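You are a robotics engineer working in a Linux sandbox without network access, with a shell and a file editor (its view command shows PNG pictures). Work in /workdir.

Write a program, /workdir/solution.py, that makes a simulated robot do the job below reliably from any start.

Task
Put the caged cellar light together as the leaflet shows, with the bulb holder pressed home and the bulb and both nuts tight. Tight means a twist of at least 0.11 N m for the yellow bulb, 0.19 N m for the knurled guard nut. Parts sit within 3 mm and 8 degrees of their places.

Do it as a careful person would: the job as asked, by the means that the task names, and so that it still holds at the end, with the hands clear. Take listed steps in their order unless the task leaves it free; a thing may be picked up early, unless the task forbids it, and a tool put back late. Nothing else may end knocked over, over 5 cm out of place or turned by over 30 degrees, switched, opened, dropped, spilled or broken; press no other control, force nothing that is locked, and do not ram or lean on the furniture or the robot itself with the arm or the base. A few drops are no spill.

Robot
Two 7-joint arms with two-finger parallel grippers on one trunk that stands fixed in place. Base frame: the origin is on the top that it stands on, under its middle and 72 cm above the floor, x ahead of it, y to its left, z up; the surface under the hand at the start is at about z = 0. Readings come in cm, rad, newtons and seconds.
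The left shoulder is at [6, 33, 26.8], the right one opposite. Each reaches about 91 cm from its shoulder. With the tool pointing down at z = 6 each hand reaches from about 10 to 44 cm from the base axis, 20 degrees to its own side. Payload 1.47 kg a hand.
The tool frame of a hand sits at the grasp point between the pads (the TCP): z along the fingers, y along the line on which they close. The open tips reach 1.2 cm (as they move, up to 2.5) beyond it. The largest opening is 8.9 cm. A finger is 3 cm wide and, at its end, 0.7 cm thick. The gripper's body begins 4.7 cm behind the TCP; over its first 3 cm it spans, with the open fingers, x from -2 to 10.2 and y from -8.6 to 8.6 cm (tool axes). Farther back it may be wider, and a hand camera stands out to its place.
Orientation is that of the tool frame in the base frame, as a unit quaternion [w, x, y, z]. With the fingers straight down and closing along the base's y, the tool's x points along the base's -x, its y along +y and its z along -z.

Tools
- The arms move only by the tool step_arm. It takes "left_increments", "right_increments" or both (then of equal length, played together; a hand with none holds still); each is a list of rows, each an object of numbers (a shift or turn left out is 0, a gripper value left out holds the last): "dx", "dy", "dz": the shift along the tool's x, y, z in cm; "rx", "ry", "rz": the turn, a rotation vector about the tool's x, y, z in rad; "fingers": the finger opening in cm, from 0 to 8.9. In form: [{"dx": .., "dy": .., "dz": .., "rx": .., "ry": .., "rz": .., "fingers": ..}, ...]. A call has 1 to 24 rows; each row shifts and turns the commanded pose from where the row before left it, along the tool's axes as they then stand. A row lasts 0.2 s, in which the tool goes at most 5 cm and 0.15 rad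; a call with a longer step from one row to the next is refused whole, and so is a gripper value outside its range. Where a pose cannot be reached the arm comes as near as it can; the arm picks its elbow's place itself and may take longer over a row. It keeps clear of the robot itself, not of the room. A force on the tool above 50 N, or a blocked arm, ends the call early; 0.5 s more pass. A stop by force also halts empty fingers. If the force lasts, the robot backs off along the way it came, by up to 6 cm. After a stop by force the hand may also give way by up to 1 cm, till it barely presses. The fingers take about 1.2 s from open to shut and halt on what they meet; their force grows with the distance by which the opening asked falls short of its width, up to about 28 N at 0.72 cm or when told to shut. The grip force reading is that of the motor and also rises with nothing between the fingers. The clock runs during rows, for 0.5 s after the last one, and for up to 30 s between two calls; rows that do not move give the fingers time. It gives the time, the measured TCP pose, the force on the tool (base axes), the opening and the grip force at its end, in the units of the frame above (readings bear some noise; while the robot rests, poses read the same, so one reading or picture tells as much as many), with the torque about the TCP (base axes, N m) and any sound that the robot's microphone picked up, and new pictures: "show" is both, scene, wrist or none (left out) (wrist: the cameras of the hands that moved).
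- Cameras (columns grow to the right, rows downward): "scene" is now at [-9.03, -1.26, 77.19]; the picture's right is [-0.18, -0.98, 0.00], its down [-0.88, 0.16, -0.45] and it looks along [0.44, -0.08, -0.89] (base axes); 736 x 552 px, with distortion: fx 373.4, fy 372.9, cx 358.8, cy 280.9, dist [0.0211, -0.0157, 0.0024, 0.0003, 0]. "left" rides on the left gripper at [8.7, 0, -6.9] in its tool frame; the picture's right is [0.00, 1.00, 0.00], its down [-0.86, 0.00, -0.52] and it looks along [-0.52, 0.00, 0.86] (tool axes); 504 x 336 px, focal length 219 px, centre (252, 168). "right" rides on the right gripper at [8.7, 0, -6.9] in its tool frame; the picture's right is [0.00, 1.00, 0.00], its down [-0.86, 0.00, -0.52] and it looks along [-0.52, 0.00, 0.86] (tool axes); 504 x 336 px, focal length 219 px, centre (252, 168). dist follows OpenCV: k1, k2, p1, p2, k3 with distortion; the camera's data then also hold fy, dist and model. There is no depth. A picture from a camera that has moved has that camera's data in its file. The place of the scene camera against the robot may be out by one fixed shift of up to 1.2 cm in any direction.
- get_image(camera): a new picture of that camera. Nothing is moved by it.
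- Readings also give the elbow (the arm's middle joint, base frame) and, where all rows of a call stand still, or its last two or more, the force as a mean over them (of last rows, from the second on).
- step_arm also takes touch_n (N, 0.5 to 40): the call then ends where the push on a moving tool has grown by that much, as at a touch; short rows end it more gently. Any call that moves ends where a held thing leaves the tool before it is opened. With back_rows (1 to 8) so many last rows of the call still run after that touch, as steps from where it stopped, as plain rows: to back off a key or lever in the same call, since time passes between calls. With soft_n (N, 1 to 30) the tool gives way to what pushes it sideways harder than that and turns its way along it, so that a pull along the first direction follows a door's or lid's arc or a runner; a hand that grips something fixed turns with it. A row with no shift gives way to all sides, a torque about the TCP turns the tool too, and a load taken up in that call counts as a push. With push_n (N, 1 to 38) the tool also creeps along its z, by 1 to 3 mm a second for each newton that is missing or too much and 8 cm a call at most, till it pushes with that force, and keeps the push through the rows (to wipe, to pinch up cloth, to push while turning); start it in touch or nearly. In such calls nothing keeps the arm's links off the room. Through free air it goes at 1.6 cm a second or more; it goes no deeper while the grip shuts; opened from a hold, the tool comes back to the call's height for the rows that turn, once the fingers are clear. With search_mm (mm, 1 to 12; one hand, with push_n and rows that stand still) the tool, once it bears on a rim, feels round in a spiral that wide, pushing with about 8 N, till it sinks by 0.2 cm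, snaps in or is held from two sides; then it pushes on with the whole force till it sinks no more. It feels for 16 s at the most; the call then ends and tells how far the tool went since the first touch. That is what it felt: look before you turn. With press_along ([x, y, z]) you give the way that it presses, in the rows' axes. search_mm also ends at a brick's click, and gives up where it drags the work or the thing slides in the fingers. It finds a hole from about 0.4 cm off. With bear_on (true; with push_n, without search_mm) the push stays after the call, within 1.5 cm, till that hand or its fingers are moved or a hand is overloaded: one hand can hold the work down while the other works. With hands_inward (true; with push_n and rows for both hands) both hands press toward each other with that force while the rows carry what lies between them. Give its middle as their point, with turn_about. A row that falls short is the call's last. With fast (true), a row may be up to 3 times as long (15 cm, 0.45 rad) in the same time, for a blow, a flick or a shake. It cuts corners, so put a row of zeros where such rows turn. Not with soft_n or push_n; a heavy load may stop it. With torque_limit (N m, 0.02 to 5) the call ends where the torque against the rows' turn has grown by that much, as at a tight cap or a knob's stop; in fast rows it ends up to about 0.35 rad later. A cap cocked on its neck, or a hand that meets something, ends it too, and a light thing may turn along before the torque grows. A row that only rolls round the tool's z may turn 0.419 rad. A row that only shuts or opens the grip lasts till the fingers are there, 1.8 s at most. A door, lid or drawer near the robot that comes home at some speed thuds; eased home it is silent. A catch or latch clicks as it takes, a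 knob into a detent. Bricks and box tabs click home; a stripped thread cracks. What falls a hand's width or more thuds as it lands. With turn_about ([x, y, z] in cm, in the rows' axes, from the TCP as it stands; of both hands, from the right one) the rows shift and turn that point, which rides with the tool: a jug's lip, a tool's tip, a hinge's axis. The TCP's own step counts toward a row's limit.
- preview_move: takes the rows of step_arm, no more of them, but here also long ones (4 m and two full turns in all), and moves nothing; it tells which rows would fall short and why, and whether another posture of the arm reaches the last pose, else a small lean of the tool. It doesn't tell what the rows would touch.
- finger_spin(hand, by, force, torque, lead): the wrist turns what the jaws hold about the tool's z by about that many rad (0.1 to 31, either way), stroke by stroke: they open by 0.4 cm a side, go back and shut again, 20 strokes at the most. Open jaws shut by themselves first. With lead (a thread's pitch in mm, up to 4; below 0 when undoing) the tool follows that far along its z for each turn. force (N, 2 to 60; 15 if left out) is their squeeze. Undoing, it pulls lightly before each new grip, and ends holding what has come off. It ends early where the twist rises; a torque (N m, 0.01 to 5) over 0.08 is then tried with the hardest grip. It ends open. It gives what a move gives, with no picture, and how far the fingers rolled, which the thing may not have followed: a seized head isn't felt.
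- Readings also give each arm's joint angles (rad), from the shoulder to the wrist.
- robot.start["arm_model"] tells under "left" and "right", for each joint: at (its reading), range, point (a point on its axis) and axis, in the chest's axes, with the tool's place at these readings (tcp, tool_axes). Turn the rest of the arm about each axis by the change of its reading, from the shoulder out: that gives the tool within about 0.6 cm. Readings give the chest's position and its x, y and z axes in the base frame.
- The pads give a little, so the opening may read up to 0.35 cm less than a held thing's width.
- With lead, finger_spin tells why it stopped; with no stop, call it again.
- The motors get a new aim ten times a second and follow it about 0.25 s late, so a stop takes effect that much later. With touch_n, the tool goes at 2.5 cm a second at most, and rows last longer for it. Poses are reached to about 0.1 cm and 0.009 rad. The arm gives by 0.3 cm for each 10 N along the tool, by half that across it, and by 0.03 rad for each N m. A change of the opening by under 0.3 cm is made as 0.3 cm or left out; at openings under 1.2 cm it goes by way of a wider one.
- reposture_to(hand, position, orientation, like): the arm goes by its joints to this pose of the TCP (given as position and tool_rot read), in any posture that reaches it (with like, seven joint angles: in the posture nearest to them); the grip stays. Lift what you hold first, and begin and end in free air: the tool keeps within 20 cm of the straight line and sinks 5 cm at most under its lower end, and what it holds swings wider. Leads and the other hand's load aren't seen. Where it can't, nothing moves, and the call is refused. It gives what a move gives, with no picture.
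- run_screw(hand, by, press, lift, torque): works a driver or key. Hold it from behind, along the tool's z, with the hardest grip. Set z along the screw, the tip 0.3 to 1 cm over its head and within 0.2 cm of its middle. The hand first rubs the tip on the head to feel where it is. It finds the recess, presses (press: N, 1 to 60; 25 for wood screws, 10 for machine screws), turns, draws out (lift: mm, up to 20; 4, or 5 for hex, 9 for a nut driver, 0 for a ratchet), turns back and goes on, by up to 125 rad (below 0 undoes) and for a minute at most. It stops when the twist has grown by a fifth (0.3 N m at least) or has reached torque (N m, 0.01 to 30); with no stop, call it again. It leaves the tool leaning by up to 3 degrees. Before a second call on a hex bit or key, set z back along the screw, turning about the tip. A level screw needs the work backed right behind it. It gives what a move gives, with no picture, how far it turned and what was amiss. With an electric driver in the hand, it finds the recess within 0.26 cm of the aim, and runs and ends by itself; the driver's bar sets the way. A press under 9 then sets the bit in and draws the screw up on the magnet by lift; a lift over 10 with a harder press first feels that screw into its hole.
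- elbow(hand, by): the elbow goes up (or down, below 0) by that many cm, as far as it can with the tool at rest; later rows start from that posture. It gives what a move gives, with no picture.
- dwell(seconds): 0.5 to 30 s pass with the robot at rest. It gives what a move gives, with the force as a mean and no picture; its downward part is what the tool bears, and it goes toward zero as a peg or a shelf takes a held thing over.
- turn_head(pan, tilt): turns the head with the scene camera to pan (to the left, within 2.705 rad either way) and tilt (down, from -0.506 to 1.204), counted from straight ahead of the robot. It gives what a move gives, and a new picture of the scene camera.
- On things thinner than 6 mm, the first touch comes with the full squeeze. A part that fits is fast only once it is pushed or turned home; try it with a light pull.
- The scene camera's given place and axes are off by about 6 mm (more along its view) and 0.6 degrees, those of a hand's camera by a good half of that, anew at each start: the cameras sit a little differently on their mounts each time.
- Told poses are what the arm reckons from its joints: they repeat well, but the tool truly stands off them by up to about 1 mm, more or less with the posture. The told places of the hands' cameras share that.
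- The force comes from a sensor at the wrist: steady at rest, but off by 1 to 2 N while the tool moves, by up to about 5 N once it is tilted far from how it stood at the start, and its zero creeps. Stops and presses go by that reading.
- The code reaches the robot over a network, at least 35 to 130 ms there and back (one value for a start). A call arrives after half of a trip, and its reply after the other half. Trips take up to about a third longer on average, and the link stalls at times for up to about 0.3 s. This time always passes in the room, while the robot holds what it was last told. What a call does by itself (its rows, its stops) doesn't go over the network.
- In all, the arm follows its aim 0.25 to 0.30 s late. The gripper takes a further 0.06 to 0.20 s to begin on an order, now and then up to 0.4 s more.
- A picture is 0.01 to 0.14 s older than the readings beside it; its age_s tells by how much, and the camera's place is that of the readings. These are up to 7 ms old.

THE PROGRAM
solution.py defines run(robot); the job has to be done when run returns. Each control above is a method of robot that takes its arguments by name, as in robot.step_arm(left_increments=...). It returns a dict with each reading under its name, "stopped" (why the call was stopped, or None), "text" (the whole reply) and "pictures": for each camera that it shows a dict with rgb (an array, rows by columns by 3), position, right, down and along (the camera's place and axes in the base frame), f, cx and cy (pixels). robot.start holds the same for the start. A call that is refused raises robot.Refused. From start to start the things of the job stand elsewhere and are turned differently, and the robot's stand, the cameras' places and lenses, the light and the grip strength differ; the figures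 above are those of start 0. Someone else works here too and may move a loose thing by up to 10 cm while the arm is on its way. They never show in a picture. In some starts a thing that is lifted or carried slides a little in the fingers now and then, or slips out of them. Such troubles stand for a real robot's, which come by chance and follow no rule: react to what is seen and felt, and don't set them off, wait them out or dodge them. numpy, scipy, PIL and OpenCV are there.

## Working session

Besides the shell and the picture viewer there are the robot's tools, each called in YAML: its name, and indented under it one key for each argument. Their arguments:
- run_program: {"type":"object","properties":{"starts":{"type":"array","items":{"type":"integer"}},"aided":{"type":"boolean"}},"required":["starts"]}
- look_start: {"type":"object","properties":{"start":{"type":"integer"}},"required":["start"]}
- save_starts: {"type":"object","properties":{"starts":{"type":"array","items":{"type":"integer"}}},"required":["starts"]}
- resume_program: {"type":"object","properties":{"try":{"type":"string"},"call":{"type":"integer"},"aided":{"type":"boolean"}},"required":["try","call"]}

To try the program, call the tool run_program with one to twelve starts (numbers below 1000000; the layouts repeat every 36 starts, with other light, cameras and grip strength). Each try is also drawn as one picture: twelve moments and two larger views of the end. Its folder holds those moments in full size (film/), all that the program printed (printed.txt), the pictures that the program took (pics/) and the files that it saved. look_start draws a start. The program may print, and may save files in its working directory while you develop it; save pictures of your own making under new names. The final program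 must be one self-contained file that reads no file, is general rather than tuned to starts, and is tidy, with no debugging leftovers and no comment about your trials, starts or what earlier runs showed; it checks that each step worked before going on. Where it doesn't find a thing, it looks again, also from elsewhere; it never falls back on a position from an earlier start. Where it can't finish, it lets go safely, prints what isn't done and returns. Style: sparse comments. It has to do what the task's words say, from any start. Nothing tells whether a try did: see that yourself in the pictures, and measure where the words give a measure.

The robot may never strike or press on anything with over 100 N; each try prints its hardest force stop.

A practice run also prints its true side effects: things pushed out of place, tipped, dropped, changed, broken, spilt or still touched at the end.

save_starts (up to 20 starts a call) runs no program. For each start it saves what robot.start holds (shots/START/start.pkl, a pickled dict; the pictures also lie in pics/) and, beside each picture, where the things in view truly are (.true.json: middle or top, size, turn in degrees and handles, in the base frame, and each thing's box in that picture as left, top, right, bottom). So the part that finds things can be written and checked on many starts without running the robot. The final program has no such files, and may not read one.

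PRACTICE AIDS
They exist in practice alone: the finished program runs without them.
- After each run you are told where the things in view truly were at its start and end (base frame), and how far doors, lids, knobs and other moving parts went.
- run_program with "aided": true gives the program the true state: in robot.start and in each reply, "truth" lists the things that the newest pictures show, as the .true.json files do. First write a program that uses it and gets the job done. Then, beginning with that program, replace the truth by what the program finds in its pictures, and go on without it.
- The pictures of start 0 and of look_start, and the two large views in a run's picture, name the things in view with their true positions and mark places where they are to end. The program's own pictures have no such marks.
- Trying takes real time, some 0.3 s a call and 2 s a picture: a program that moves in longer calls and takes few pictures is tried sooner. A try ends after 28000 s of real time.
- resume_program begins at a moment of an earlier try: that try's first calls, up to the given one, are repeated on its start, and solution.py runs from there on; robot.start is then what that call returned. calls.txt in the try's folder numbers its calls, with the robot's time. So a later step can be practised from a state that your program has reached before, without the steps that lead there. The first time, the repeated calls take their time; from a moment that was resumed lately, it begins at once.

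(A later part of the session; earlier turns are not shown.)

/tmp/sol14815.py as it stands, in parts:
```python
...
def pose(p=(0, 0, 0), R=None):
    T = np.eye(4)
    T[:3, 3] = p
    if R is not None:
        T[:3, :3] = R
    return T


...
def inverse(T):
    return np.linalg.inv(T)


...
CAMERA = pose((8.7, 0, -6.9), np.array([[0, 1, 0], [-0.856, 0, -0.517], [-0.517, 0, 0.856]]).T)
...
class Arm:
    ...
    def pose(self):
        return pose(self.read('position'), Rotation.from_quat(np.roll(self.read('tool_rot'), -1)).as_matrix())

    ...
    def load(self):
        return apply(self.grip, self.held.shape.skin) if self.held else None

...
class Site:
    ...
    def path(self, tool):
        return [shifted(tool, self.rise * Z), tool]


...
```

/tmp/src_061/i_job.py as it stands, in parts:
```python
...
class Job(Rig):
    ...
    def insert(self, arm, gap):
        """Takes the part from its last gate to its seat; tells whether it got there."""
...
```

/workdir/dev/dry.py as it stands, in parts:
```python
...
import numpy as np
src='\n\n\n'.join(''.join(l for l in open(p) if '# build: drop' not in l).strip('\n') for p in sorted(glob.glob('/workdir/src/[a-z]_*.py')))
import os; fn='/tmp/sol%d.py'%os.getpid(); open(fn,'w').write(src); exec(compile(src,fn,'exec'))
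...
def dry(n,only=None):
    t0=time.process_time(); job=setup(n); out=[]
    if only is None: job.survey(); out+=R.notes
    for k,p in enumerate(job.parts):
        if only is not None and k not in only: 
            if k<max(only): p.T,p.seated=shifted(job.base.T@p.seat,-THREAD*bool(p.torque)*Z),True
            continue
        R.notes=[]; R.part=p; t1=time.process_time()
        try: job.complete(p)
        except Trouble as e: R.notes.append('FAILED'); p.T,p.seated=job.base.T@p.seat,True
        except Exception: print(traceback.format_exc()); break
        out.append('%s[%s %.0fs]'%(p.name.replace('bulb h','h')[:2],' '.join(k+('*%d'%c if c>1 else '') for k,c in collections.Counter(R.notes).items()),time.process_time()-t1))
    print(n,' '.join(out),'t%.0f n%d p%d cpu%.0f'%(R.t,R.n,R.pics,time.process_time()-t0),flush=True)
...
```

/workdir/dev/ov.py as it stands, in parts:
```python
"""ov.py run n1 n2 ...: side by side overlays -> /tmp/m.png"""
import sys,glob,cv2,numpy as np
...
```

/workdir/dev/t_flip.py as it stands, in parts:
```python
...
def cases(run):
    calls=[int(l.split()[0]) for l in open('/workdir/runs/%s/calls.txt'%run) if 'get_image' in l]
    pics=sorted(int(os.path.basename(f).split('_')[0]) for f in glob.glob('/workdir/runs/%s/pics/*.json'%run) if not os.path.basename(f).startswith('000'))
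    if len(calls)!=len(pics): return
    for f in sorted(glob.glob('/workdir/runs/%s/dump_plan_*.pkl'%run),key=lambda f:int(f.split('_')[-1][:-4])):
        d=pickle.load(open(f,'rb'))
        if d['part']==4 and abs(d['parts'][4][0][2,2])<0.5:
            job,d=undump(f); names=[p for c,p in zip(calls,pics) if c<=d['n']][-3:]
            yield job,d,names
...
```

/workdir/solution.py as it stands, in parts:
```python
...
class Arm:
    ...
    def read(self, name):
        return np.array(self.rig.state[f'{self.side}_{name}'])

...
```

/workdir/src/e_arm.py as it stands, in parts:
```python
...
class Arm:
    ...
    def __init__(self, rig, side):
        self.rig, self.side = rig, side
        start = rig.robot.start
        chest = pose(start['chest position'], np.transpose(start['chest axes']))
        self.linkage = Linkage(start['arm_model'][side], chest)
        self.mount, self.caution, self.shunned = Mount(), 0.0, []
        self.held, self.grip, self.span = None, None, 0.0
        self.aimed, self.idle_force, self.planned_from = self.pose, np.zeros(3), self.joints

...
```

run_program:
  starts: [213,214,215,180,184,189,193,196,197,198,202,204]

```text
start 213: the program ran to its end; ended at 1462 s after 821 calls; force stops 0; side effects: none; picture: runs/061_start213/film.png
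truly, at the start (base frame, cm): copper collar middle [22.2, -28.6, 2.0], turned -13.0 degrees; globe gasket middle [26.2, 8.8, 2.3], turned -90.0 degrees; glass globe middle [17.5, -11.0, 6.2], turned 149.0 degrees; wire guard middle [42.8, 10.3, 7.5], turned -152.0 degrees; porcelain bulb holder middle [36.2, -31.0, 4.2], turned -90.0 degrees; yellow bulb middle [27.8, -44.1, 3.0], turned -66.0 degrees; knurled guard nut middle [17.1, -20.8, 0.8], turned -46.0 degrees; knurled guard nut middle [28.8, -47.9, 0.8], turned -87.0 degrees; cellar light leaflet middle [63.4, -13.0, 13.3], turned -90.0 degrees; light base middle [31.8, -16.0, 3.9], turned -90.0 degrees; light parts board middle [31.2, -16.0, 1.6], turned -90.0 degrees; barrel holder middle [44.0, 26.3, 4.0], turned -90.0 degrees; projector lamp middle [34.8, 26.3, 4.6], turned -90.0 degrees
truly, at the end (base frame, cm): copper collar middle [31.4, -16.0, 7.1], turned -17.0 degrees; globe gasket middle [31.4, -16.1, 4.4], turned 163.0 degrees; glass globe middle [31.4, -16.2, 10.3], turned 170.0 degrees; wire guard middle [31.3, -16.0, 11.8], turned 87.0 degrees; porcelain bulb holder middle [31.4, -16.0, 6.5], turned -93.0 degrees; yellow bulb middle [31.4, -16.0, 10.5], turned 141.0 degrees; knurled guard nut middle [31.0, -23.3, 6.4], turned -159.0 degrees; knurled guard nut middle [31.7, -8.9, 6.4], turned -113.0 degrees; lamp hood middle [42.5, 80.5, 5.0], turned -90.0 degrees; projector base middle [29.3, 56.8, 5.9], turned -90.0 degrees; projector leaflet middle [63.3, 54.0, 13.3], turned -90.0 degrees

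start 214: the program ran to its end; ended at 1494 s after 871 calls; force stops 0; side effects: none; picture: runs/061_start214/film.png
truly, at the start (base frame, cm): globe gasket middle [26.2, -6.2, 2.3], turned -90.0 degrees; glass globe middle [46.1, -21.2, 5.6], turned 6.0 degrees; wire guard middle [44.4, -4.9, 7.2], turned -120.0 degrees; porcelain bulb holder middle [36.2, -46.0, 4.2], turned -90.0 degrees; yellow bulb middle [46.1, -31.6, 1.8], turned 4.0 degrees; knurled guard nut middle [44.7, -42.6, 0.8], turned -6.0 degrees; knurled guard nut middle [40.7, -59.5, 2.0], turned 117.0 degrees; barrel holder middle [44.0, 11.3, 4.0], turned -90.0 degrees; projector lamp middle [34.8, 11.3, 4.6], turned -90.0 degrees; lens barrel middle [44.7, 19.6, 3.6], turned -90.0 degrees; projector parts board middle [36.0, 15.8, 1.4], turned -90.0 degrees; slide carrier middle [37.0, 19.3, 3.3], turned 0.0 degrees; cellar light leaflet middle [62.6, -32.5, 13.3], turned -89.0 degrees; knurled hood nut middle [26.5, 10.0, 1.8], turned -90.0 degrees; light base middle [31.8, -31.0, 3.9], turned -90.0 degrees; light parts board middle [31.2, -31.0, 1.6], turned -90.0 degrees
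truly, at the end (base frame, cm): copper collar middle [31.4, -31.0, 7.1], turned -41.0 degrees; globe gasket middle [31.4, -31.1, 4.4], turned -166.0 degrees; glass globe middle [31.3, -31.0, 10.3], turned 1.0 degrees; wire guard middle [31.3, -30.9, 11.8], turned -94.0 degrees; porcelain bulb holder middle [31.4, -31.0, 6.5], turned -94.0 degrees; yellow bulb middle [31.4, -31.0, 10.5], turned -124.0 degrees; knurled guard nut middle [31.8, -23.8, 6.4], turned 179.0 degrees; knurled guard nut middle [30.9, -38.2, 6.4], turned 125.0 degrees; lamp hood middle [42.5, 65.5, 5.0], turned -90.0 degrees

start 215: the program ran to its end; ended at 1715 s after 935 calls; force stops 0; side effects: none; picture: runs/061_start215/film.png
truly, at the start (base frame, cm): copper collar middle [29.6, -29.9, 2.0], turned -113.0 degrees; globe gasket middle [26.2, 18.8, 2.3], turned -90.0 degrees; glass globe middle [18.1, -5.7, 6.2], turned -100.0 degrees; wire guard middle [43.7, 15.4, 7.4], turned 37.0 degrees; porcelain bulb holder middle [36.2, -21.0, 4.2], turned -90.0 degrees; yellow bulb middle [11.2, -9.2, 1.8], turned 110.0 degrees; knurled guard nut middle [19.4, -28.6, 0.8], turned 116.0 degrees; knurled guard nut middle [42.5, -9.5, 1.2], turned 91.0 degrees; cellar light leaflet middle [63.2, -7.0, 13.3], turned -90.0 degrees; light base middle [31.8, -6.0, 3.9], turned -90.0 degrees; light parts board middle [31.2, -6.0, 1.6], turned -90.0 degrees
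truly, at the end (base frame, cm): copper collar middle [31.4, -6.5, 7.1], turned -72.0 degrees; globe gasket middle [31.3, -6.6, 4.4], turned -105.0 degrees; glass globe middle [31.3, -6.6, 10.3], turned 180.0 degrees; wire guard middle [31.2, -6.5, 11.8], turned 87.0 degrees; porcelain bulb holder middle [31.3, -6.5, 6.5], turned -93.0 degrees; yellow bulb middle [31.3, -6.5, 10.5], turned -86.0 degrees; knurled guard nut middle [31.7, 0.7, 6.4], turned 28.0 degrees; knurled guard nut middle [31.0, -13.7, 6.4], turned -113.0 degrees; projector base middle [29.3, 66.7, 5.9], turned -90.0 degrees; projector leaflet middle [63.4, 64.0, 13.3], turned -90.0 degrees; lamp hood middle [42.5, 90.5, 5.0], turned -90.0 degrees; brass-framed lens middle [29.5, 87.3, 3.7], turned -90.0 degrees; steel-framed lens middle [29.5, 90.4, 3.7], turned -90.0 degrees; lens barrel middle [44.7, 44.6, 3.6], turned -90.0 degrees; slide carrier middle [37.0, 44.3, 3.3], turned 0.0 degrees; colour slide middle [29.5, 93.5, 3.7], turned -90.0 degrees

start 180: the program ran to its end; ended at 1743 s after 966 calls; force stops 0; side effects: none; picture: runs/061_start180/film.png
truly, at the start (base frame, cm): copper collar middle [42.5, -24.0, 1.6], turned 64.0 degrees; globe gasket middle [26.2, 8.8, 2.3], turned -90.0 degrees; glass globe middle [12.1, -1.1, 3.1], turned 92.0 degrees; wire guard middle [41.1, 7.7, 7.7], turned -144.0 degrees; porcelain bulb holder middle [36.2, -31.0, 4.2], turned -90.0 degrees; yellow bulb middle [45.3, -32.8, 1.7], turned 125.0 degrees; knurled guard nut middle [21.8, -36.7, 2.0], turned -56.0 degrees; knurled guard nut middle [19.9, -22.3, 1.2], turned 94.0 degrees; cellar light leaflet middle [63.3, -15.0, 13.3], turned -91.0 degrees;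 light base middle [31.8, -16.0, 3.9], turned -90.0 degrees; barrel holder middle [44.0, 26.3, 4.0], turned -90.0 degrees; light parts board middle [31.2, -16.0, 1.6], turned -90.0 degrees; projector lamp middle [34.8, 26.3, 4.6], turned -90.0 degrees; knurled hood nut middle [26.5, 25.0, 1.8], turned -90.0 degrees; projector parts board middle [36.0, 30.8, 1.4], turned -90.0 degrees; lens barrel middle [44.7, 34.6, 3.6], turned -90.0 degrees
truly, at the end (base frame, cm): copper collar middle [31.1, -15.6, 7.1], turned 80.0 degrees; globe gasket middle [31.0, -15.6, 4.4], turned 172.0 degrees; glass globe middle [31.1, -15.7, 10.3], turned 148.0 degrees; wire guard middle [31.0, -15.6, 11.8], turned -94.0 degrees; porcelain bulb holder middle [31.0, -15.6, 6.5], turned -93.0 degrees; yellow bulb middle [31.0, -15.6, 10.5], turned -70.0 degrees; knurled guard nut middle [31.5, -8.4, 6.4], turned -160.0 degrees; knurled guard nut middle [30.6, -22.8, 6.4], turned -6.0 degrees; lamp hood middle [42.5, 80.5, 5.0], turned -90.0 degrees; projector base middle [29.3, 56.7, 5.9], turned -90.0 degrees; projector leaflet middle [63.4, 54.0, 13.3], turned -90.0 degrees

start 184: the program ran to its end; ended at 1577 s after 874 calls; force stops 0; side effects: none; picture: runs/061_start184/film.png
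truly, at the start (base frame, cm): copper collar middle [19.5, -42.2, 1.5], turned -12.0 degrees; globe gasket middle [26.2, 3.8, 2.3], turned -90.0 degrees; glass globe middle [16.8, 6.3, 5.6], turned -16.0 degrees; wire guard middle [37.7, 0.8, 7.7], turned 76.0 degrees; porcelain bulb holder middle [36.2, -36.0, 4.2], turned -90.0 degrees; yellow bulb middle [31.7, -47.1, 3.0], turned -55.0 degrees; knurled guard nut middle [18.2, -48.7, 0.8], turned 142.0 degrees; knurled guard nut middle [20.2, -18.9, 1.1], turned -152.0 degrees; light base middle [31.8, -21.0, 3.9], turned -90.0 degrees; light parts board middle [31.2, -21.0, 1.6], turned -90.0 degrees; projector lamp middle [34.8, 21.3, 4.6], turned -90.0 degrees; barrel holder middle [44.0, 21.3, 4.0], turned -90.0 degrees; knurled hood nut middle [26.5, 20.0, 1.8], turned -90.0 degrees
truly, at the end (base frame, cm): copper collar middle [31.2, -20.8, 7.1], turned -5.0 degrees; globe gasket middle [31.2, -20.9, 4.4], turned 21.0 degrees; glass globe middle [31.2, -20.8, 10.3], turned -66.0 degrees; wire guard middle [31.1, -20.9, 11.8], turned 87.0 degrees; porcelain bulb holder middle [31.2, -20.8, 6.5], turned -93.0 degrees; yellow bulb middle [31.2, -20.8, 10.5], turned -76.0 degrees; knurled guard nut middle [31.5, -13.7, 6.4], turned 60.0 degrees; knurled guard nut middle [30.9, -28.0, 6.4], turned 150.0 degrees; lamp hood middle [42.5, 75.5, 5.0], turned -90.0 degrees; projector base middle [29.3, 51.7, 5.9], turned -90.0 degrees; projector leaflet middle [63.4, 49.0, 13.3], turned -90.0 degrees

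start 189: the program ran to its end; ended at 1544 s after 911 calls; force stops 0; side effects: none; picture: runs/061_start189/film.png
truly, at the start (base frame, cm): copper collar middle [45.9, -28.6, 0.8], turned -105.0 degrees; globe gasket middle [26.2, 13.8, 2.3], turned -90.0 degrees; glass globe middle [22.2, 4.2, 6.8], turned -28.0 degrees; wire guard middle [18.0, -16.5, 7.2], turned 90.0 degrees; porcelain bulb holder middle [36.2, -26.0, 4.2], turned -90.0 degrees; yellow bulb middle [28.2, -37.1, 3.0], turned 168.0 degrees; knurled guard nut middle [30.0, -42.3, 0.8], turned 14.0 degrees; cellar light leaflet middle [62.4, -16.7, 13.3], turned -93.0 degrees; light base middle [31.8, -11.0, 3.9], turned -90.0 degrees; light parts board middle [31.2, -11.0, 1.6], turned -90.0 degrees; barrel holder middle [44.0, 31.3, 4.0], turned -90.0 degrees
truly, at the end (base frame, cm): copper collar middle [31.3, -10.3, 7.1], turned -78.0 degrees; globe gasket middle [31.3, -10.3, 4.4], turned -152.0 degrees; glass globe middle [31.3, -10.3, 10.3], turned -48.0 degrees; wire guard middle [31.3, -10.3, 11.8], turned 86.0 degrees; porcelain bulb holder middle [31.3, -10.3, 6.5], turned -93.0 degrees; yellow bulb middle [31.3, -10.3, 10.5], turned 102.0 degrees; knurled guard nut middle [31.7, -3.1, 6.4], turned 179.0 degrees; knurled guard nut middle [30.9, -17.5, 6.4], turned -62.0 degrees; projector base middle [29.3, 61.7, 5.9], turned -90.0 degrees; projector leaflet middle [63.4, 59.0, 13.3], turned -90.0 degrees

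start 193: the program ran to its end; ended at 1810 s after 969 calls; force stops 0; side effects: none; picture: runs/061_start193/film.png
truly, at the start (base frame, cm): copper collar middle [17.8, -18.9, 0.8], turned -53.0 degrees; globe gasket middle [26.2, 13.8, 2.3], turned -90.0 degrees; glass globe middle [16.9, 6.5, 5.6], turned 13.0 degrees; wire guard middle [42.6, 16.8, 7.3], turned -56.0 degrees; porcelain bulb holder middle [36.2, -26.0, 4.2], turned -90.0 degrees; yellow bulb middle [19.6, -34.9, 2.3], turned -128.0 degrees; knurled guard nut middle [44.0, -35.5, 0.8], turned 137.0 degrees; knurled guard nut middle [29.8, -40.0, 2.0], turned -36.0 degrees; cellar light leaflet middle [57.0, -17.2, 13.3], turned -90.0 degrees; light base middle [31.8, -11.0, 3.9], turned -90.0 degrees; light parts board middle [31.2, -11.0, 1.6], turned -90.0 degrees; barrel holder middle [44.0, 31.3, 4.0], turned -90.0 degrees; projector lamp middle [34.8, 31.3, 4.6], turned -90.0 degrees
truly, at the end (base frame, cm): copper collar middle [31.3, -10.8, 7.1], turned -56.0 degrees; globe gasket middle [31.2, -10.9, 4.4], turned 80.0 degrees; glass globe middle [31.2, -10.8, 10.3], turned -3.0 degrees; wire guard middle [31.3, -10.8, 11.8], turned -94.0 degrees; porcelain bulb holder middle [31.3, -10.8, 6.5], turned -93.0 degrees; yellow bulb middle [31.3, -10.8, 10.5], turned 172.0 degrees; knurled guard nut middle [30.9, -18.0, 6.4], turned -35.0 degrees; knurled guard nut middle [31.7, -3.7, 6.4], turned -92.0 degrees; lamp hood middle [42.5, 85.5, 5.0], turned -90.0 degrees; projector base middle [29.3, 61.8, 5.9], turned -90.0 degrees; projector leaflet middle [63.3, 59.0, 13.3], turned -90.0 degrees; colour slide middle [29.5, 88.5, 3.7], turned -90.0 degrees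; lamp mirror middle [29.5, 91.6, 3.7], turned -90.0 degrees; green heat filter middle [29.5, 94.7, 3.7], turned -90.0 degrees

start 196: the program ran to its end; ended at 1594 s after 858 calls; force stops 0; side effects: none; picture: runs/061_start196/film.png
truly, at the start (base frame, cm): copper collar middle [14.1, -1.5, 1.4], turned 175.0 degrees; globe gasket middle [21.2, 18.8, 2.3], turned -90.0 degrees; glass globe middle [39.9, -4.4, 6.2], turned -150.0 degrees; wire guard middle [38.1, 12.9, 7.5], turned 41.0 degrees; porcelain bulb holder middle [31.2, -21.0, 4.2], turned -90.0 degrees; yellow bulb middle [16.5, -35.0, 2.8], turned -132.0 degrees; knurled guard nut middle [18.9, -18.3, 2.0], turned 119.0 degrees; knurled guard nut middle [40.9, -29.7, 0.8], turned 67.0 degrees; cellar light leaflet middle [57.6, -7.0, 13.3], turned -91.0 degrees; light base middle [26.8, -6.0, 3.9], turned -90.0 degrees; light parts board middle [26.2, -6.0, 1.6], turned -90.0 degrees; barrel holder middle [39.0, 36.3, 4.0], turned -90.0 degrees; projector lamp middle [29.8, 36.3, 4.6], turned -90.0 degrees
truly, at the end (base frame, cm): copper collar middle [26.9, -6.4, 7.1], turned -42.0 degrees; globe gasket middle [26.7, -6.4, 4.4], turned -91.0 degrees; glass globe middle [26.9, -6.4, 10.3], turned -166.0 degrees; wire guard middle [26.8, -6.4, 11.8], turned 87.0 degrees; porcelain bulb holder middle [26.8, -6.4, 6.5], turned -93.0 degrees; yellow bulb middle [26.8, -6.3, 10.5], turned 93.0 degrees; knurled guard nut middle [27.2, 0.8, 6.4], turned 163.0 degrees; knurled guard nut middle [26.4, -13.6, 6.4], turned -48.0 degrees; projector leaflet middle [58.4, 64.0, 13.3], turned -90.0 degrees; projector base middle [24.3, 66.7, 5.9], turned -90.0 degrees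; lens barrel middle [39.7, 44.6, 3.6], turned -90.0 degrees; slide carrier middle [32.0, 44.3, 3.3], turned 0.0 degrees; fan wheel middle [26.5, 45.3, 2.2], turned -90.0 degrees

start 197: the program ran to its end; ended at 1691 s after 958 calls; force stops 0; side effects: none; picture: runs/061_start197/film.png
truly, at the start (base frame, cm): copper collar middle [34.6, 6.3, 2.0], turned 144.0 degrees; globe gasket middle [26.2, 13.8, 2.3], turned -90.0 degrees; glass globe middle [12.3, 1.1, 3.1], turned 81.0 degrees; wire guard middle [40.3, 18.3, 7.4], turned 175.0 degrees; porcelain bulb holder middle [36.2, -26.0, 4.2], turned -90.0 degrees; yellow bulb middle [22.3, -8.6, 2.9], turned -29.0 degrees; knurled guard nut middle [25.9, -22.6, 2.0], turned 43.0 degrees; cellar light leaflet middle [56.7, -15.1, 13.3], turned -79.0 degrees; light base middle [31.8, -11.0, 3.9], turned -90.0 degrees; light parts board middle [31.2, -11.0, 1.6], turned -90.0 degrees; barrel holder middle [44.0, 31.3, 4.0], turned -90.0 degrees
truly, at the end (base frame, cm): copper collar middle [30.8, -11.1, 7.1], turned 127.0 degrees; globe gasket middle [30.8, -11.1, 4.4], turned -81.0 degrees; glass globe middle [30.8, -11.0, 10.3], turned 39.0 degrees; wire guard middle [30.8, -11.0, 11.8], turned 87.0 degrees; porcelain bulb holder middle [30.9, -11.0, 6.5], turned -92.0 degrees; yellow bulb middle [30.9, -11.0, 10.5], turned -109.0 degrees; knurled guard nut middle [31.1, -3.8, 6.4], turned 136.0 degrees; knurled guard nut middle [30.6, -18.2, 6.4], turned 15.0 degrees; lamp hood middle [42.5, 85.5, 5.0], turned -90.0 degrees; projector base middle [29.3, 61.8, 5.9], turned -90.0 degrees; projector leaflet middle [63.3, 59.0, 13.3], turned -90.0 degrees; colour slide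 middle [29.5, 88.5, 3.7], turned -90.0 degrees

start 198: the program ran to its end; ended at 1640 s after 905 calls; force stops 0; side effects: none; picture: runs/061_start198/film.png
truly, at the start (base frame, cm): copper collar middle [19.4, -11.6, 1.5], turned -148.0 degrees; globe gasket middle [26.2, 13.8, 2.3], turned -90.0 degrees; glass globe middle [12.2, -1.4, 3.1], turned 82.0 degrees; wire guard middle [40.8, 9.7, 7.7], turned -133.0 degrees; porcelain bulb holder middle [36.2, -26.0, 4.2], turned -90.0 degrees; yellow bulb middle [42.8, -40.1, 2.3], turned -46.0 degrees; knurled guard nut middle [22.0, -28.9, 2.0], turned -109.0 degrees; knurled guard nut middle [17.4, -21.6, 0.8], turned 163.0 degrees; cellar light leaflet middle [61.6, -18.5, 13.3], turned -89.0 degrees; light base middle [31.8, -11.0, 3.9], turned -90.0 degrees; light parts board middle [31.2, -11.0, 1.6], turned -90.0 degrees; barrel holder middle [44.0, 31.3, 4.0], turned -90.0 degrees; projector lamp middle [34.8, 31.3, 4.6], turned -90.0 degrees
truly, at the end (base frame, cm): copper collar middle [30.5, -10.5, 7.1], turned -142.0 degrees; globe gasket middle [30.5, -10.5, 4.4], turned -96.0 degrees; glass globe middle [30.4, -10.5, 10.3], turned 102.0 degrees; wire guard middle [30.5, -10.5, 11.8], turned -93.0 degrees; porcelain bulb holder middle [30.5, -10.5, 6.5], turned -92.0 degrees; yellow bulb middle [30.5, -10.5, 10.5], turned -22.0 degrees; knurled guard nut middle [30.3, -17.7, 6.4], turned -147.0 degrees; knurled guard nut middle [30.7, -3.3, 6.4], turned 47.0 degrees; lamp hood middle [42.5, 85.5, 5.0], turned -90.0 degrees; projector base middle [29.3, 61.8, 5.9], turned -90.0 degrees; projector leaflet middle [63.3, 59.0, 13.3], turned -90.0 degrees

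start 202: the program ran to its end; ended at 1617 s after 896 calls; force stops 0; side effects: none; picture: runs/061_start202/film.png
truly, at the start (base frame, cm): copper collar middle [39.4, -28.2, 0.8], turned 90.0 degrees; globe gasket middle [21.2, 18.8, 2.3], turned -90.0 degrees; glass globe middle [8.0, 7.8, 3.1], turned -75.0 degrees; wire guard middle [37.7, 18.2, 7.6], turned -165.0 degrees; porcelain bulb holder middle [31.2, -21.0, 4.2], turned -90.0 degrees; yellow bulb middle [12.4, -7.0, 1.8], turned 101.0 degrees; knurled guard nut middle [34.2, -38.0, 0.8], turned -21.0 degrees; knurled guard nut middle [11.4, -18.2, 0.8], turned 26.0 degrees; cellar light leaflet middle [57.8, -5.6, 13.3], turned -88.0 degrees; light base middle [26.8, -6.0, 3.9], turned -90.0 degrees; light parts board middle [26.2, -6.0, 1.6], turned -90.0 degrees
truly, at the end (base frame, cm): copper collar middle [26.4, -5.6, 7.1], turned -171.0 degrees; globe gasket middle [26.3, -5.8, 4.4], turned -36.0 degrees; glass globe middle [26.3, -5.7, 10.3], turned -138.0 degrees; wire guard middle [26.2, -5.7, 11.8], turned 87.0 degrees; porcelain bulb holder middle [26.3, -5.7, 6.5], turned -93.0 degrees; yellow bulb middle [26.3, -5.7, 10.5], turned -123.0 degrees; knurled guard nut middle [25.9, -12.9, 6.4], turned 56.0 degrees; knurled guard nut middle [26.7, 1.5, 6.4], turned -140.0 degrees; projector leaflet middle [58.4, 64.0, 13.3], turned -90.0 degrees; projector base middle [24.3, 66.7, 5.9], turned -90.0 degrees; lamp hood middle [37.5, 90.5, 5.0], turned -90.0 degrees; lens barrel middle [39.7, 44.6, 3.6], turned -90.0 degrees; slide carrier middle [32.0, 44.3, 3.3], turned 0.0 degrees; fan wheel middle [26.5, 45.3, 2.2], turned -90.0 degrees

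start 204: the program ran to its end; ended at 1675 s after 926 calls; force stops 0; side effects: none; picture: runs/061_start204/film.png
truly, at the start (base frame, cm): copper collar middle [17.7, -7.5, 2.0], turned 86.0 degrees; globe gasket middle [21.2, 18.8, 2.3], turned -90.0 degrees; glass globe middle [21.2, 9.0, 6.8], turned -90.0 degrees; wire guard middle [37.8, 17.6, 7.5], turned 176.0 degrees; porcelain bulb holder middle [31.2, -21.0, 4.2], turned -90.0 degrees; yellow bulb middle [35.7, -13.9, 3.0], turned 93.0 degrees; knurled guard nut middle [39.2, -1.3, 0.8], turned 75.0 degrees; knurled guard nut middle [11.6, -3.7, 0.8], turned -60.0 degrees; cellar light leaflet middle [57.0, -10.0, 13.3], turned -89.0 degrees; light base middle [26.8, -6.0, 3.9], turned -90.0 degrees; barrel holder middle [39.0, 36.3, 4.0], turned -90.0 degrees; projector lamp middle [29.8, 36.3, 4.6], turned -90.0 degrees; light parts board middle [26.2, -6.0, 1.6], turned -90.0 degrees; knurled hood nut middle [21.5, 35.0, 1.8], turned -90.0 degrees
truly, at the end (base frame, cm): copper collar middle [26.7, -6.4, 7.1], turned 68.0 degrees; globe gasket middle [26.6, -6.4, 4.4], turned -33.0 degrees; glass globe middle [26.7, -6.4, 10.3], turned -104.0 degrees; wire guard middle [26.6, -6.3, 11.8], turned 87.0 degrees; porcelain bulb holder middle [26.7, -6.3, 6.5], turned -93.0 degrees; yellow bulb middle [26.7, -6.3, 10.5], turned 12.0 degrees; knurled guard nut middle [26.3, -13.5, 6.4], turned -5.0 degrees; knurled guard nut middle [27.1, 0.9, 6.4], turned 140.0 degrees; projector leaflet middle [58.3, 64.0, 13.3], turned -90.0 degrees; lens barrel middle [39.7, 44.7, 3.6], turned -90.0 degrees; slide carrier middle [32.0, 44.3, 3.3], turned 0.0 degrees; fan wheel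 middle [26.5, 45.3, 2.2], turned -90.0 degrees
```

```bash
cd /workdir; for d in runs/061_*; do echo "$d printed: [$(cat $d/printed.txt 2>/dev/null)]"; done; ls runs/061_start198; sed -n 1,12p runs/061_start198/calls.txt | cut -c1-250; cat runs/061_*/calls.txt | cut -d' ' -f4- | sed 's/[0-9.]\+/N/g' | sort | uniq -c | sort -rn | head -30 | cut -c1-250
```

```text
runs/061_start180 printed: []
runs/061_start184 printed: []
runs/061_start189 printed: []
runs/061_start193 printed: []
runs/061_start196 printed: []
runs/061_start197 printed: []
runs/061_start198 printed: []
runs/061_start202 printed: []
runs/061_start204 printed: []
runs/061_start213 printed: []
runs/061_start214 printed: []
runs/061_start215 printed: []
calls.txt
film
film.png
pics
printed.txt
solution.py
1 4.8 s reposture_to
2 6.4 s reposture_to
3 8.4 s reposture_to
4 8.5 s get_image
5 14.0 s reposture_to
6 14.1 s get_image
7 19.1 s reposture_to
8 19.2 s get_image
9 24.8 s reposture_to
10 24.9 s get_image
11 27.5 s reposture_to
12 30.1 s reposture_to
   6746 step_arm
   2616 reposture_to
   1526 get_image
      1 preview_move
```

View /workdir/runs/061_start198/film.png

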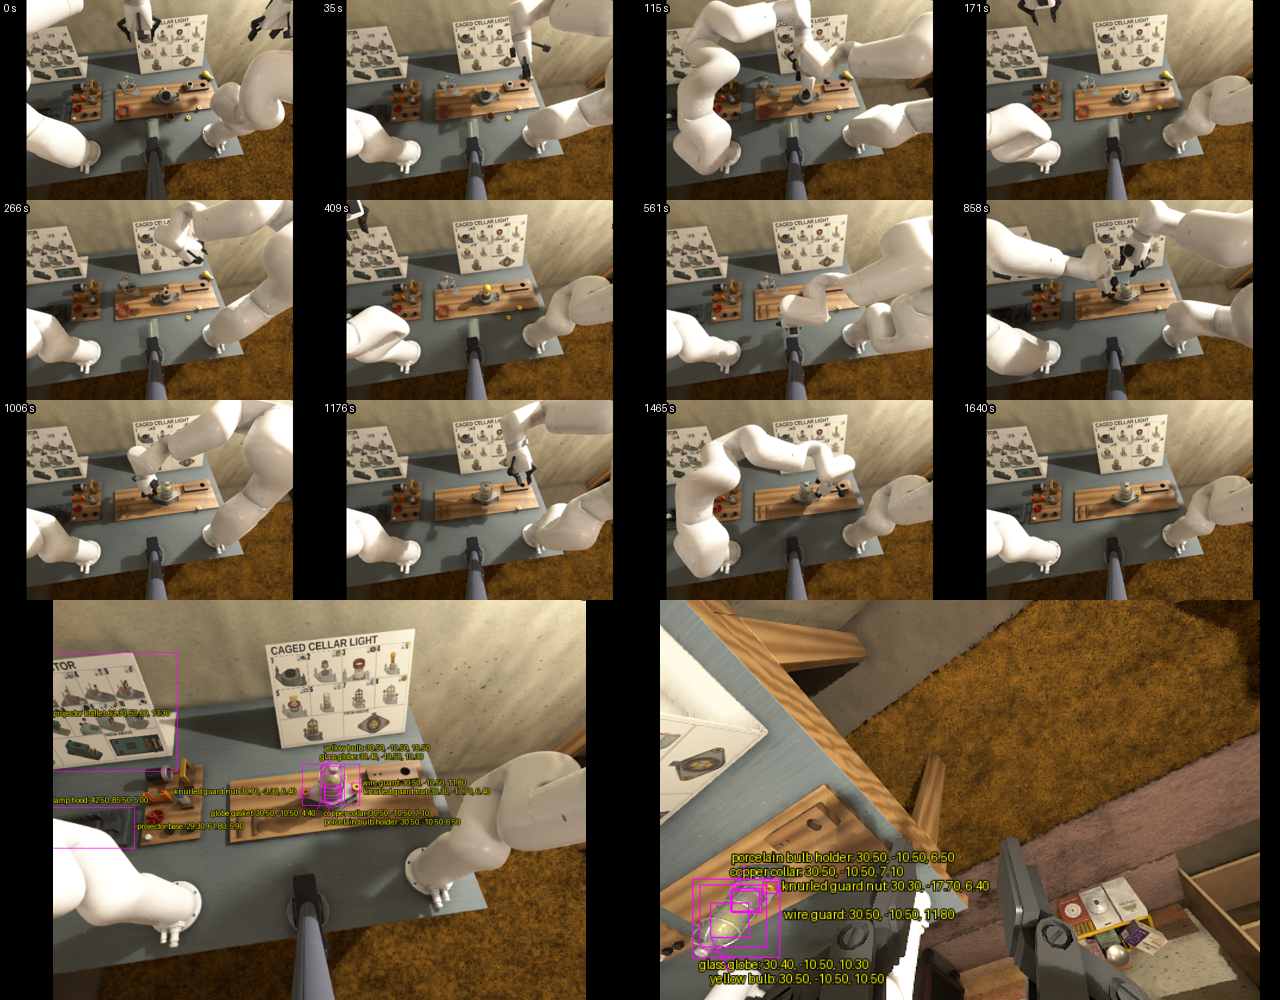

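```bash
cd /workdir; sed -n 1,40p solution.py; echo ...; grep -nE '^\s*#' solution.py | cut -c1-150; python - <<'EOF'
import ast,re,collections
s=open('/workdir/solution.py').read(); t=ast.parse(s)
names=collections.Counter(re.findall(r'[A-Za-z_]\w*',s))
for n in ast.walk(t):
    if isinstance(n,(ast.FunctionDef,ast.ClassDef)) and names[n.name]<2: print('unused def',n.name)
    if isinstance(n,ast.Name) and isinstance(n.ctx,ast.Store) and names[n.id]<2: print('unused name',n.id,n.lineno)
    if isinstance(n,ast.Attribute) and isinstance(n.ctx,ast.Store) and names[n.attr]<2: print('unused attr',n.attr,n.lineno)
    if isinstance(n,ast.alias) and names[(n.asname or n.name).split('.')[0]]<2: print('unused import',n.name)
EOF
grep -niE "\b(run|start|trial|tried|earlier|test)s?\b" solution.py | grep -E '"""|#' | cut -c1-170
```

```text
"""Assembles the caged cellar light: holder, collar, bulb, gasket, globe, guard and two nuts.

Lengths are in cm. Poses are 4x4 matrices in the base frame. Every part has its z along its
axis, pointing up as it stands in the finished light, and its origin in its lowest face.
"""
import contextlib
import functools
import itertools
import math

import cv2
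import numpy as np
from scipy.sparse.csgraph import dijkstra
from scipy.spatial.transform import Rotation

X, Y, Z = LEVEL = np.eye(3)


def unit(v):
    v = np.asarray(v, float)
    return v / np.sqrt(np.einsum('...i,...i', v, v) + 1e-18)[..., None]


def norm(v):
    return float(np.linalg.norm(v))


def wrapped(a, period=2 * np.pi):
    return (a + period / 2) % period - period / 2


def heading(v):
    return float(np.degrees(np.arctan2(v[1], v[0])))


def rotvec(v):
    x, y, z = map(float, v)
    a = max(math.hypot(x, y, z), 1e-12)
    K = np.array([[0, -z, y], [z, 0, -x], [-y, x, 0]]) / a
    return LEVEL + math.sin(a) * K + (1 - math.cos(a)) * K @ K
...
453:# Ranges of redness and of yellow-green tint against the table's grey, and how soft their limits are.
833:# Parked, an arm leans away from the work and turns the bulge of its shoulder away from it.
835:# Spheres round the wrist and the hand, in the tool frame.
1404:# Where on the pads a part is taken: how far from the finger tips, and how far off their middle.
1742:# Target against the board, distance, elevation and bearing of the views that take in the whole work.
1946:        # Glass that lies on its side cannot be made out from so near.
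2053:            # The far side has to fall past the socket's rim before the finger that draws back drags the ring along.
2295:        # The second nut may take load off the first, which is therefore tightened once more.
unused def run
127:    """From how far to how far each ray runs inside a box."""
200:    """A body of revolution. Its (radius, z) profile runs outward below and inward on top."""
1058:        """Postures from start to end, found in a web of chance ones whose links are checked as they are needed."""
1766:        """Chance additions to costs, so that a step that keeps failing is tried in other ways."""
1927:        """Brings the hand to the start of a path, in a posture from which it can follow it."""
```

```bash
cd /workdir; cat > dev/picks.py <<'EOF'
import sys,json,glob,os; sys.path.insert(0,'/workdir/src')
from i_job import *
rows=[]
for run in sys.argv[1:]:
    calls=[l.split() for l in open(run+'/calls.txt')]; names=[c[3] for c in calls]
    gi=[i for i,n in enumerate(names) if n=='get_image']
    pics=sorted((f for f in glob.glob(run+'/pics/*.json') if not os.path.basename(f).startswith('000')),key=lambda f:int(os.path.basename(f).split('_')[0]))
    assert len(gi)==len(pics)
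    ims=[];out=[]
    for i,f in zip(gi,pics):
        if names[i-1]=='reposture_to' and names[i+1]=='step_arm' and names[i-2]!='get_image':
            s=json.load(open(f)); u,_,v=np.linalg.svd(np.array([s['right'],s['down'],s['along']]).T)
            tool=pose(s['position'],u@v)@inverse(CAMERA); p=tool[:3,3]
            if p[2]<22.5:
                im=cv2.imread(f[:-4]+'png')[40:336,104:400]; im=cv2.resize(im,(130,130),interpolation=cv2.INTER_AREA)
                cv2.putText(im,'%s %.0fs'%(run[-3:],float(calls[i][1])),(2,10),0,0.35,(0,255,255)); cv2.putText(im,'%.0f %.0f %.0f'%tuple(p),(2,126),0,0.35,(0,255,255)); ims.append(im); out.append('%.0fs(%.0f,%.0f,%.0f)'%(float(calls[i][1]),*p))
    print(run[-3:],len(out),*out); rows.append(ims)
n=max(map(len,rows)); cv2.imwrite('/tmp/m.png',np.concatenate([np.concatenate(r+[r[0]*0]*(n-len(r)),1) for r in rows]))
EOF
python dev/picks.py runs/061_*
```

```text
180 11 93s(36,-31,13) 155s(43,-24,10) 230s(48,-33,9) 389s(29,10,11) 511s(13,-1,10) 587s(12,-12,10) 690s(41,8,21) 788s(22,-37,10) 1187s(19,-23,9) 1250s(30,-41,10) 1296s(31,-42,10)
184 9 92s(36,-36,13) 176s(19,-42,10) 259s(33,-50,11) 332s(51,4,9) 482s(28,2,11) 597s(17,6,14) 679s(38,1,21) 773s(19,-49,9) 1150s(19,-19,9)
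189 9 122s(36,-26,13) 188s(46,-28,9) 265s(29,-35,11) 423s(28,11,11) 521s(22,4,15) 600s(16,-16,21) 688s(30,-43,9) 1076s(20,-38,9) 1124s(30,-34,10)
193 10 98s(36,-26,13) 263s(14,-10,9) 346s(17,-35,9) 420s(15,-17,10) 486s(15,-13,9) 647s(27,12,11) 806s(17,7,14) 890s(44,17,21) 1017s(29,-40,10) 1418s(43,-35,9)
196 9 123s(31,-21,13) 194s(14,-2,10) 283s(18,-38,10) 356s(10,-15,9) 530s(23,17,11) 640s(40,-5,14) 710s(40,13,22) 810s(19,-18,10) 1204s(41,-29,9)
197 9 97s(36,-26,13) 188s(34,6,10) 282s(20,-9,10) 449s(27,11,11) 560s(13,1,10) 627s(13,17,10) 711s(41,20,21) 822s(22,-38,10) 1245s(26,-22,10)
198 9 96s(36,-26,13) 175s(19,-12,10) 277s(45,-39,9) 435s(28,11,11) 552s(13,-2,10) 629s(14,16,10) 707s(41,10,21) 804s(18,-22,9) 1204s(22,-29,10)
202 9 126s(31,-21,13) 190s(40,-28,9) 270s(11,-9,10) 424s(23,17,11) 564s(10,8,10) 635s(8,12,10) 708s(39,18,21) 801s(12,-18,9) 1209s(34,-39,9)
204 11 106s(31,-21,13) 158s(31,-21,13) 226s(18,-8,10) 298s(34,-17,10) 457s(23,17,11) 626s(29,6,21) 634s(21,9,15) 708s(39,18,21) 806s(12,-4,9) 1204s(40,-1,9) 1270s(31,16,10)
213 8 90s(36,-31,13) 170s(23,-29,10) 245s(25,-46,10) 400s(29,10,11) 527s(17,-11,14) 589s(44,10,21) 688s(29,-49,9) 1043s(18,-21,9)
214 8 89s(36,-46,13) 247s(15,-51,9) 319s(46,-34,9) 485s(24,-4,11) 580s(46,-21,14) 647s(46,-5,21) 735s(45,-42,9) 1114s(41,-60,10)
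215 11 98s(36,-21,13) 186s(30,-30,10) 267s(9,-11,10) 448s(29,17,11) 549s(17,2,21) 556s(18,-6,14) 633s(45,15,21) 726s(20,-29,9) 1132s(44,-10,9) 1200s(29,-32,10) 1256s(30,-33,10)
```

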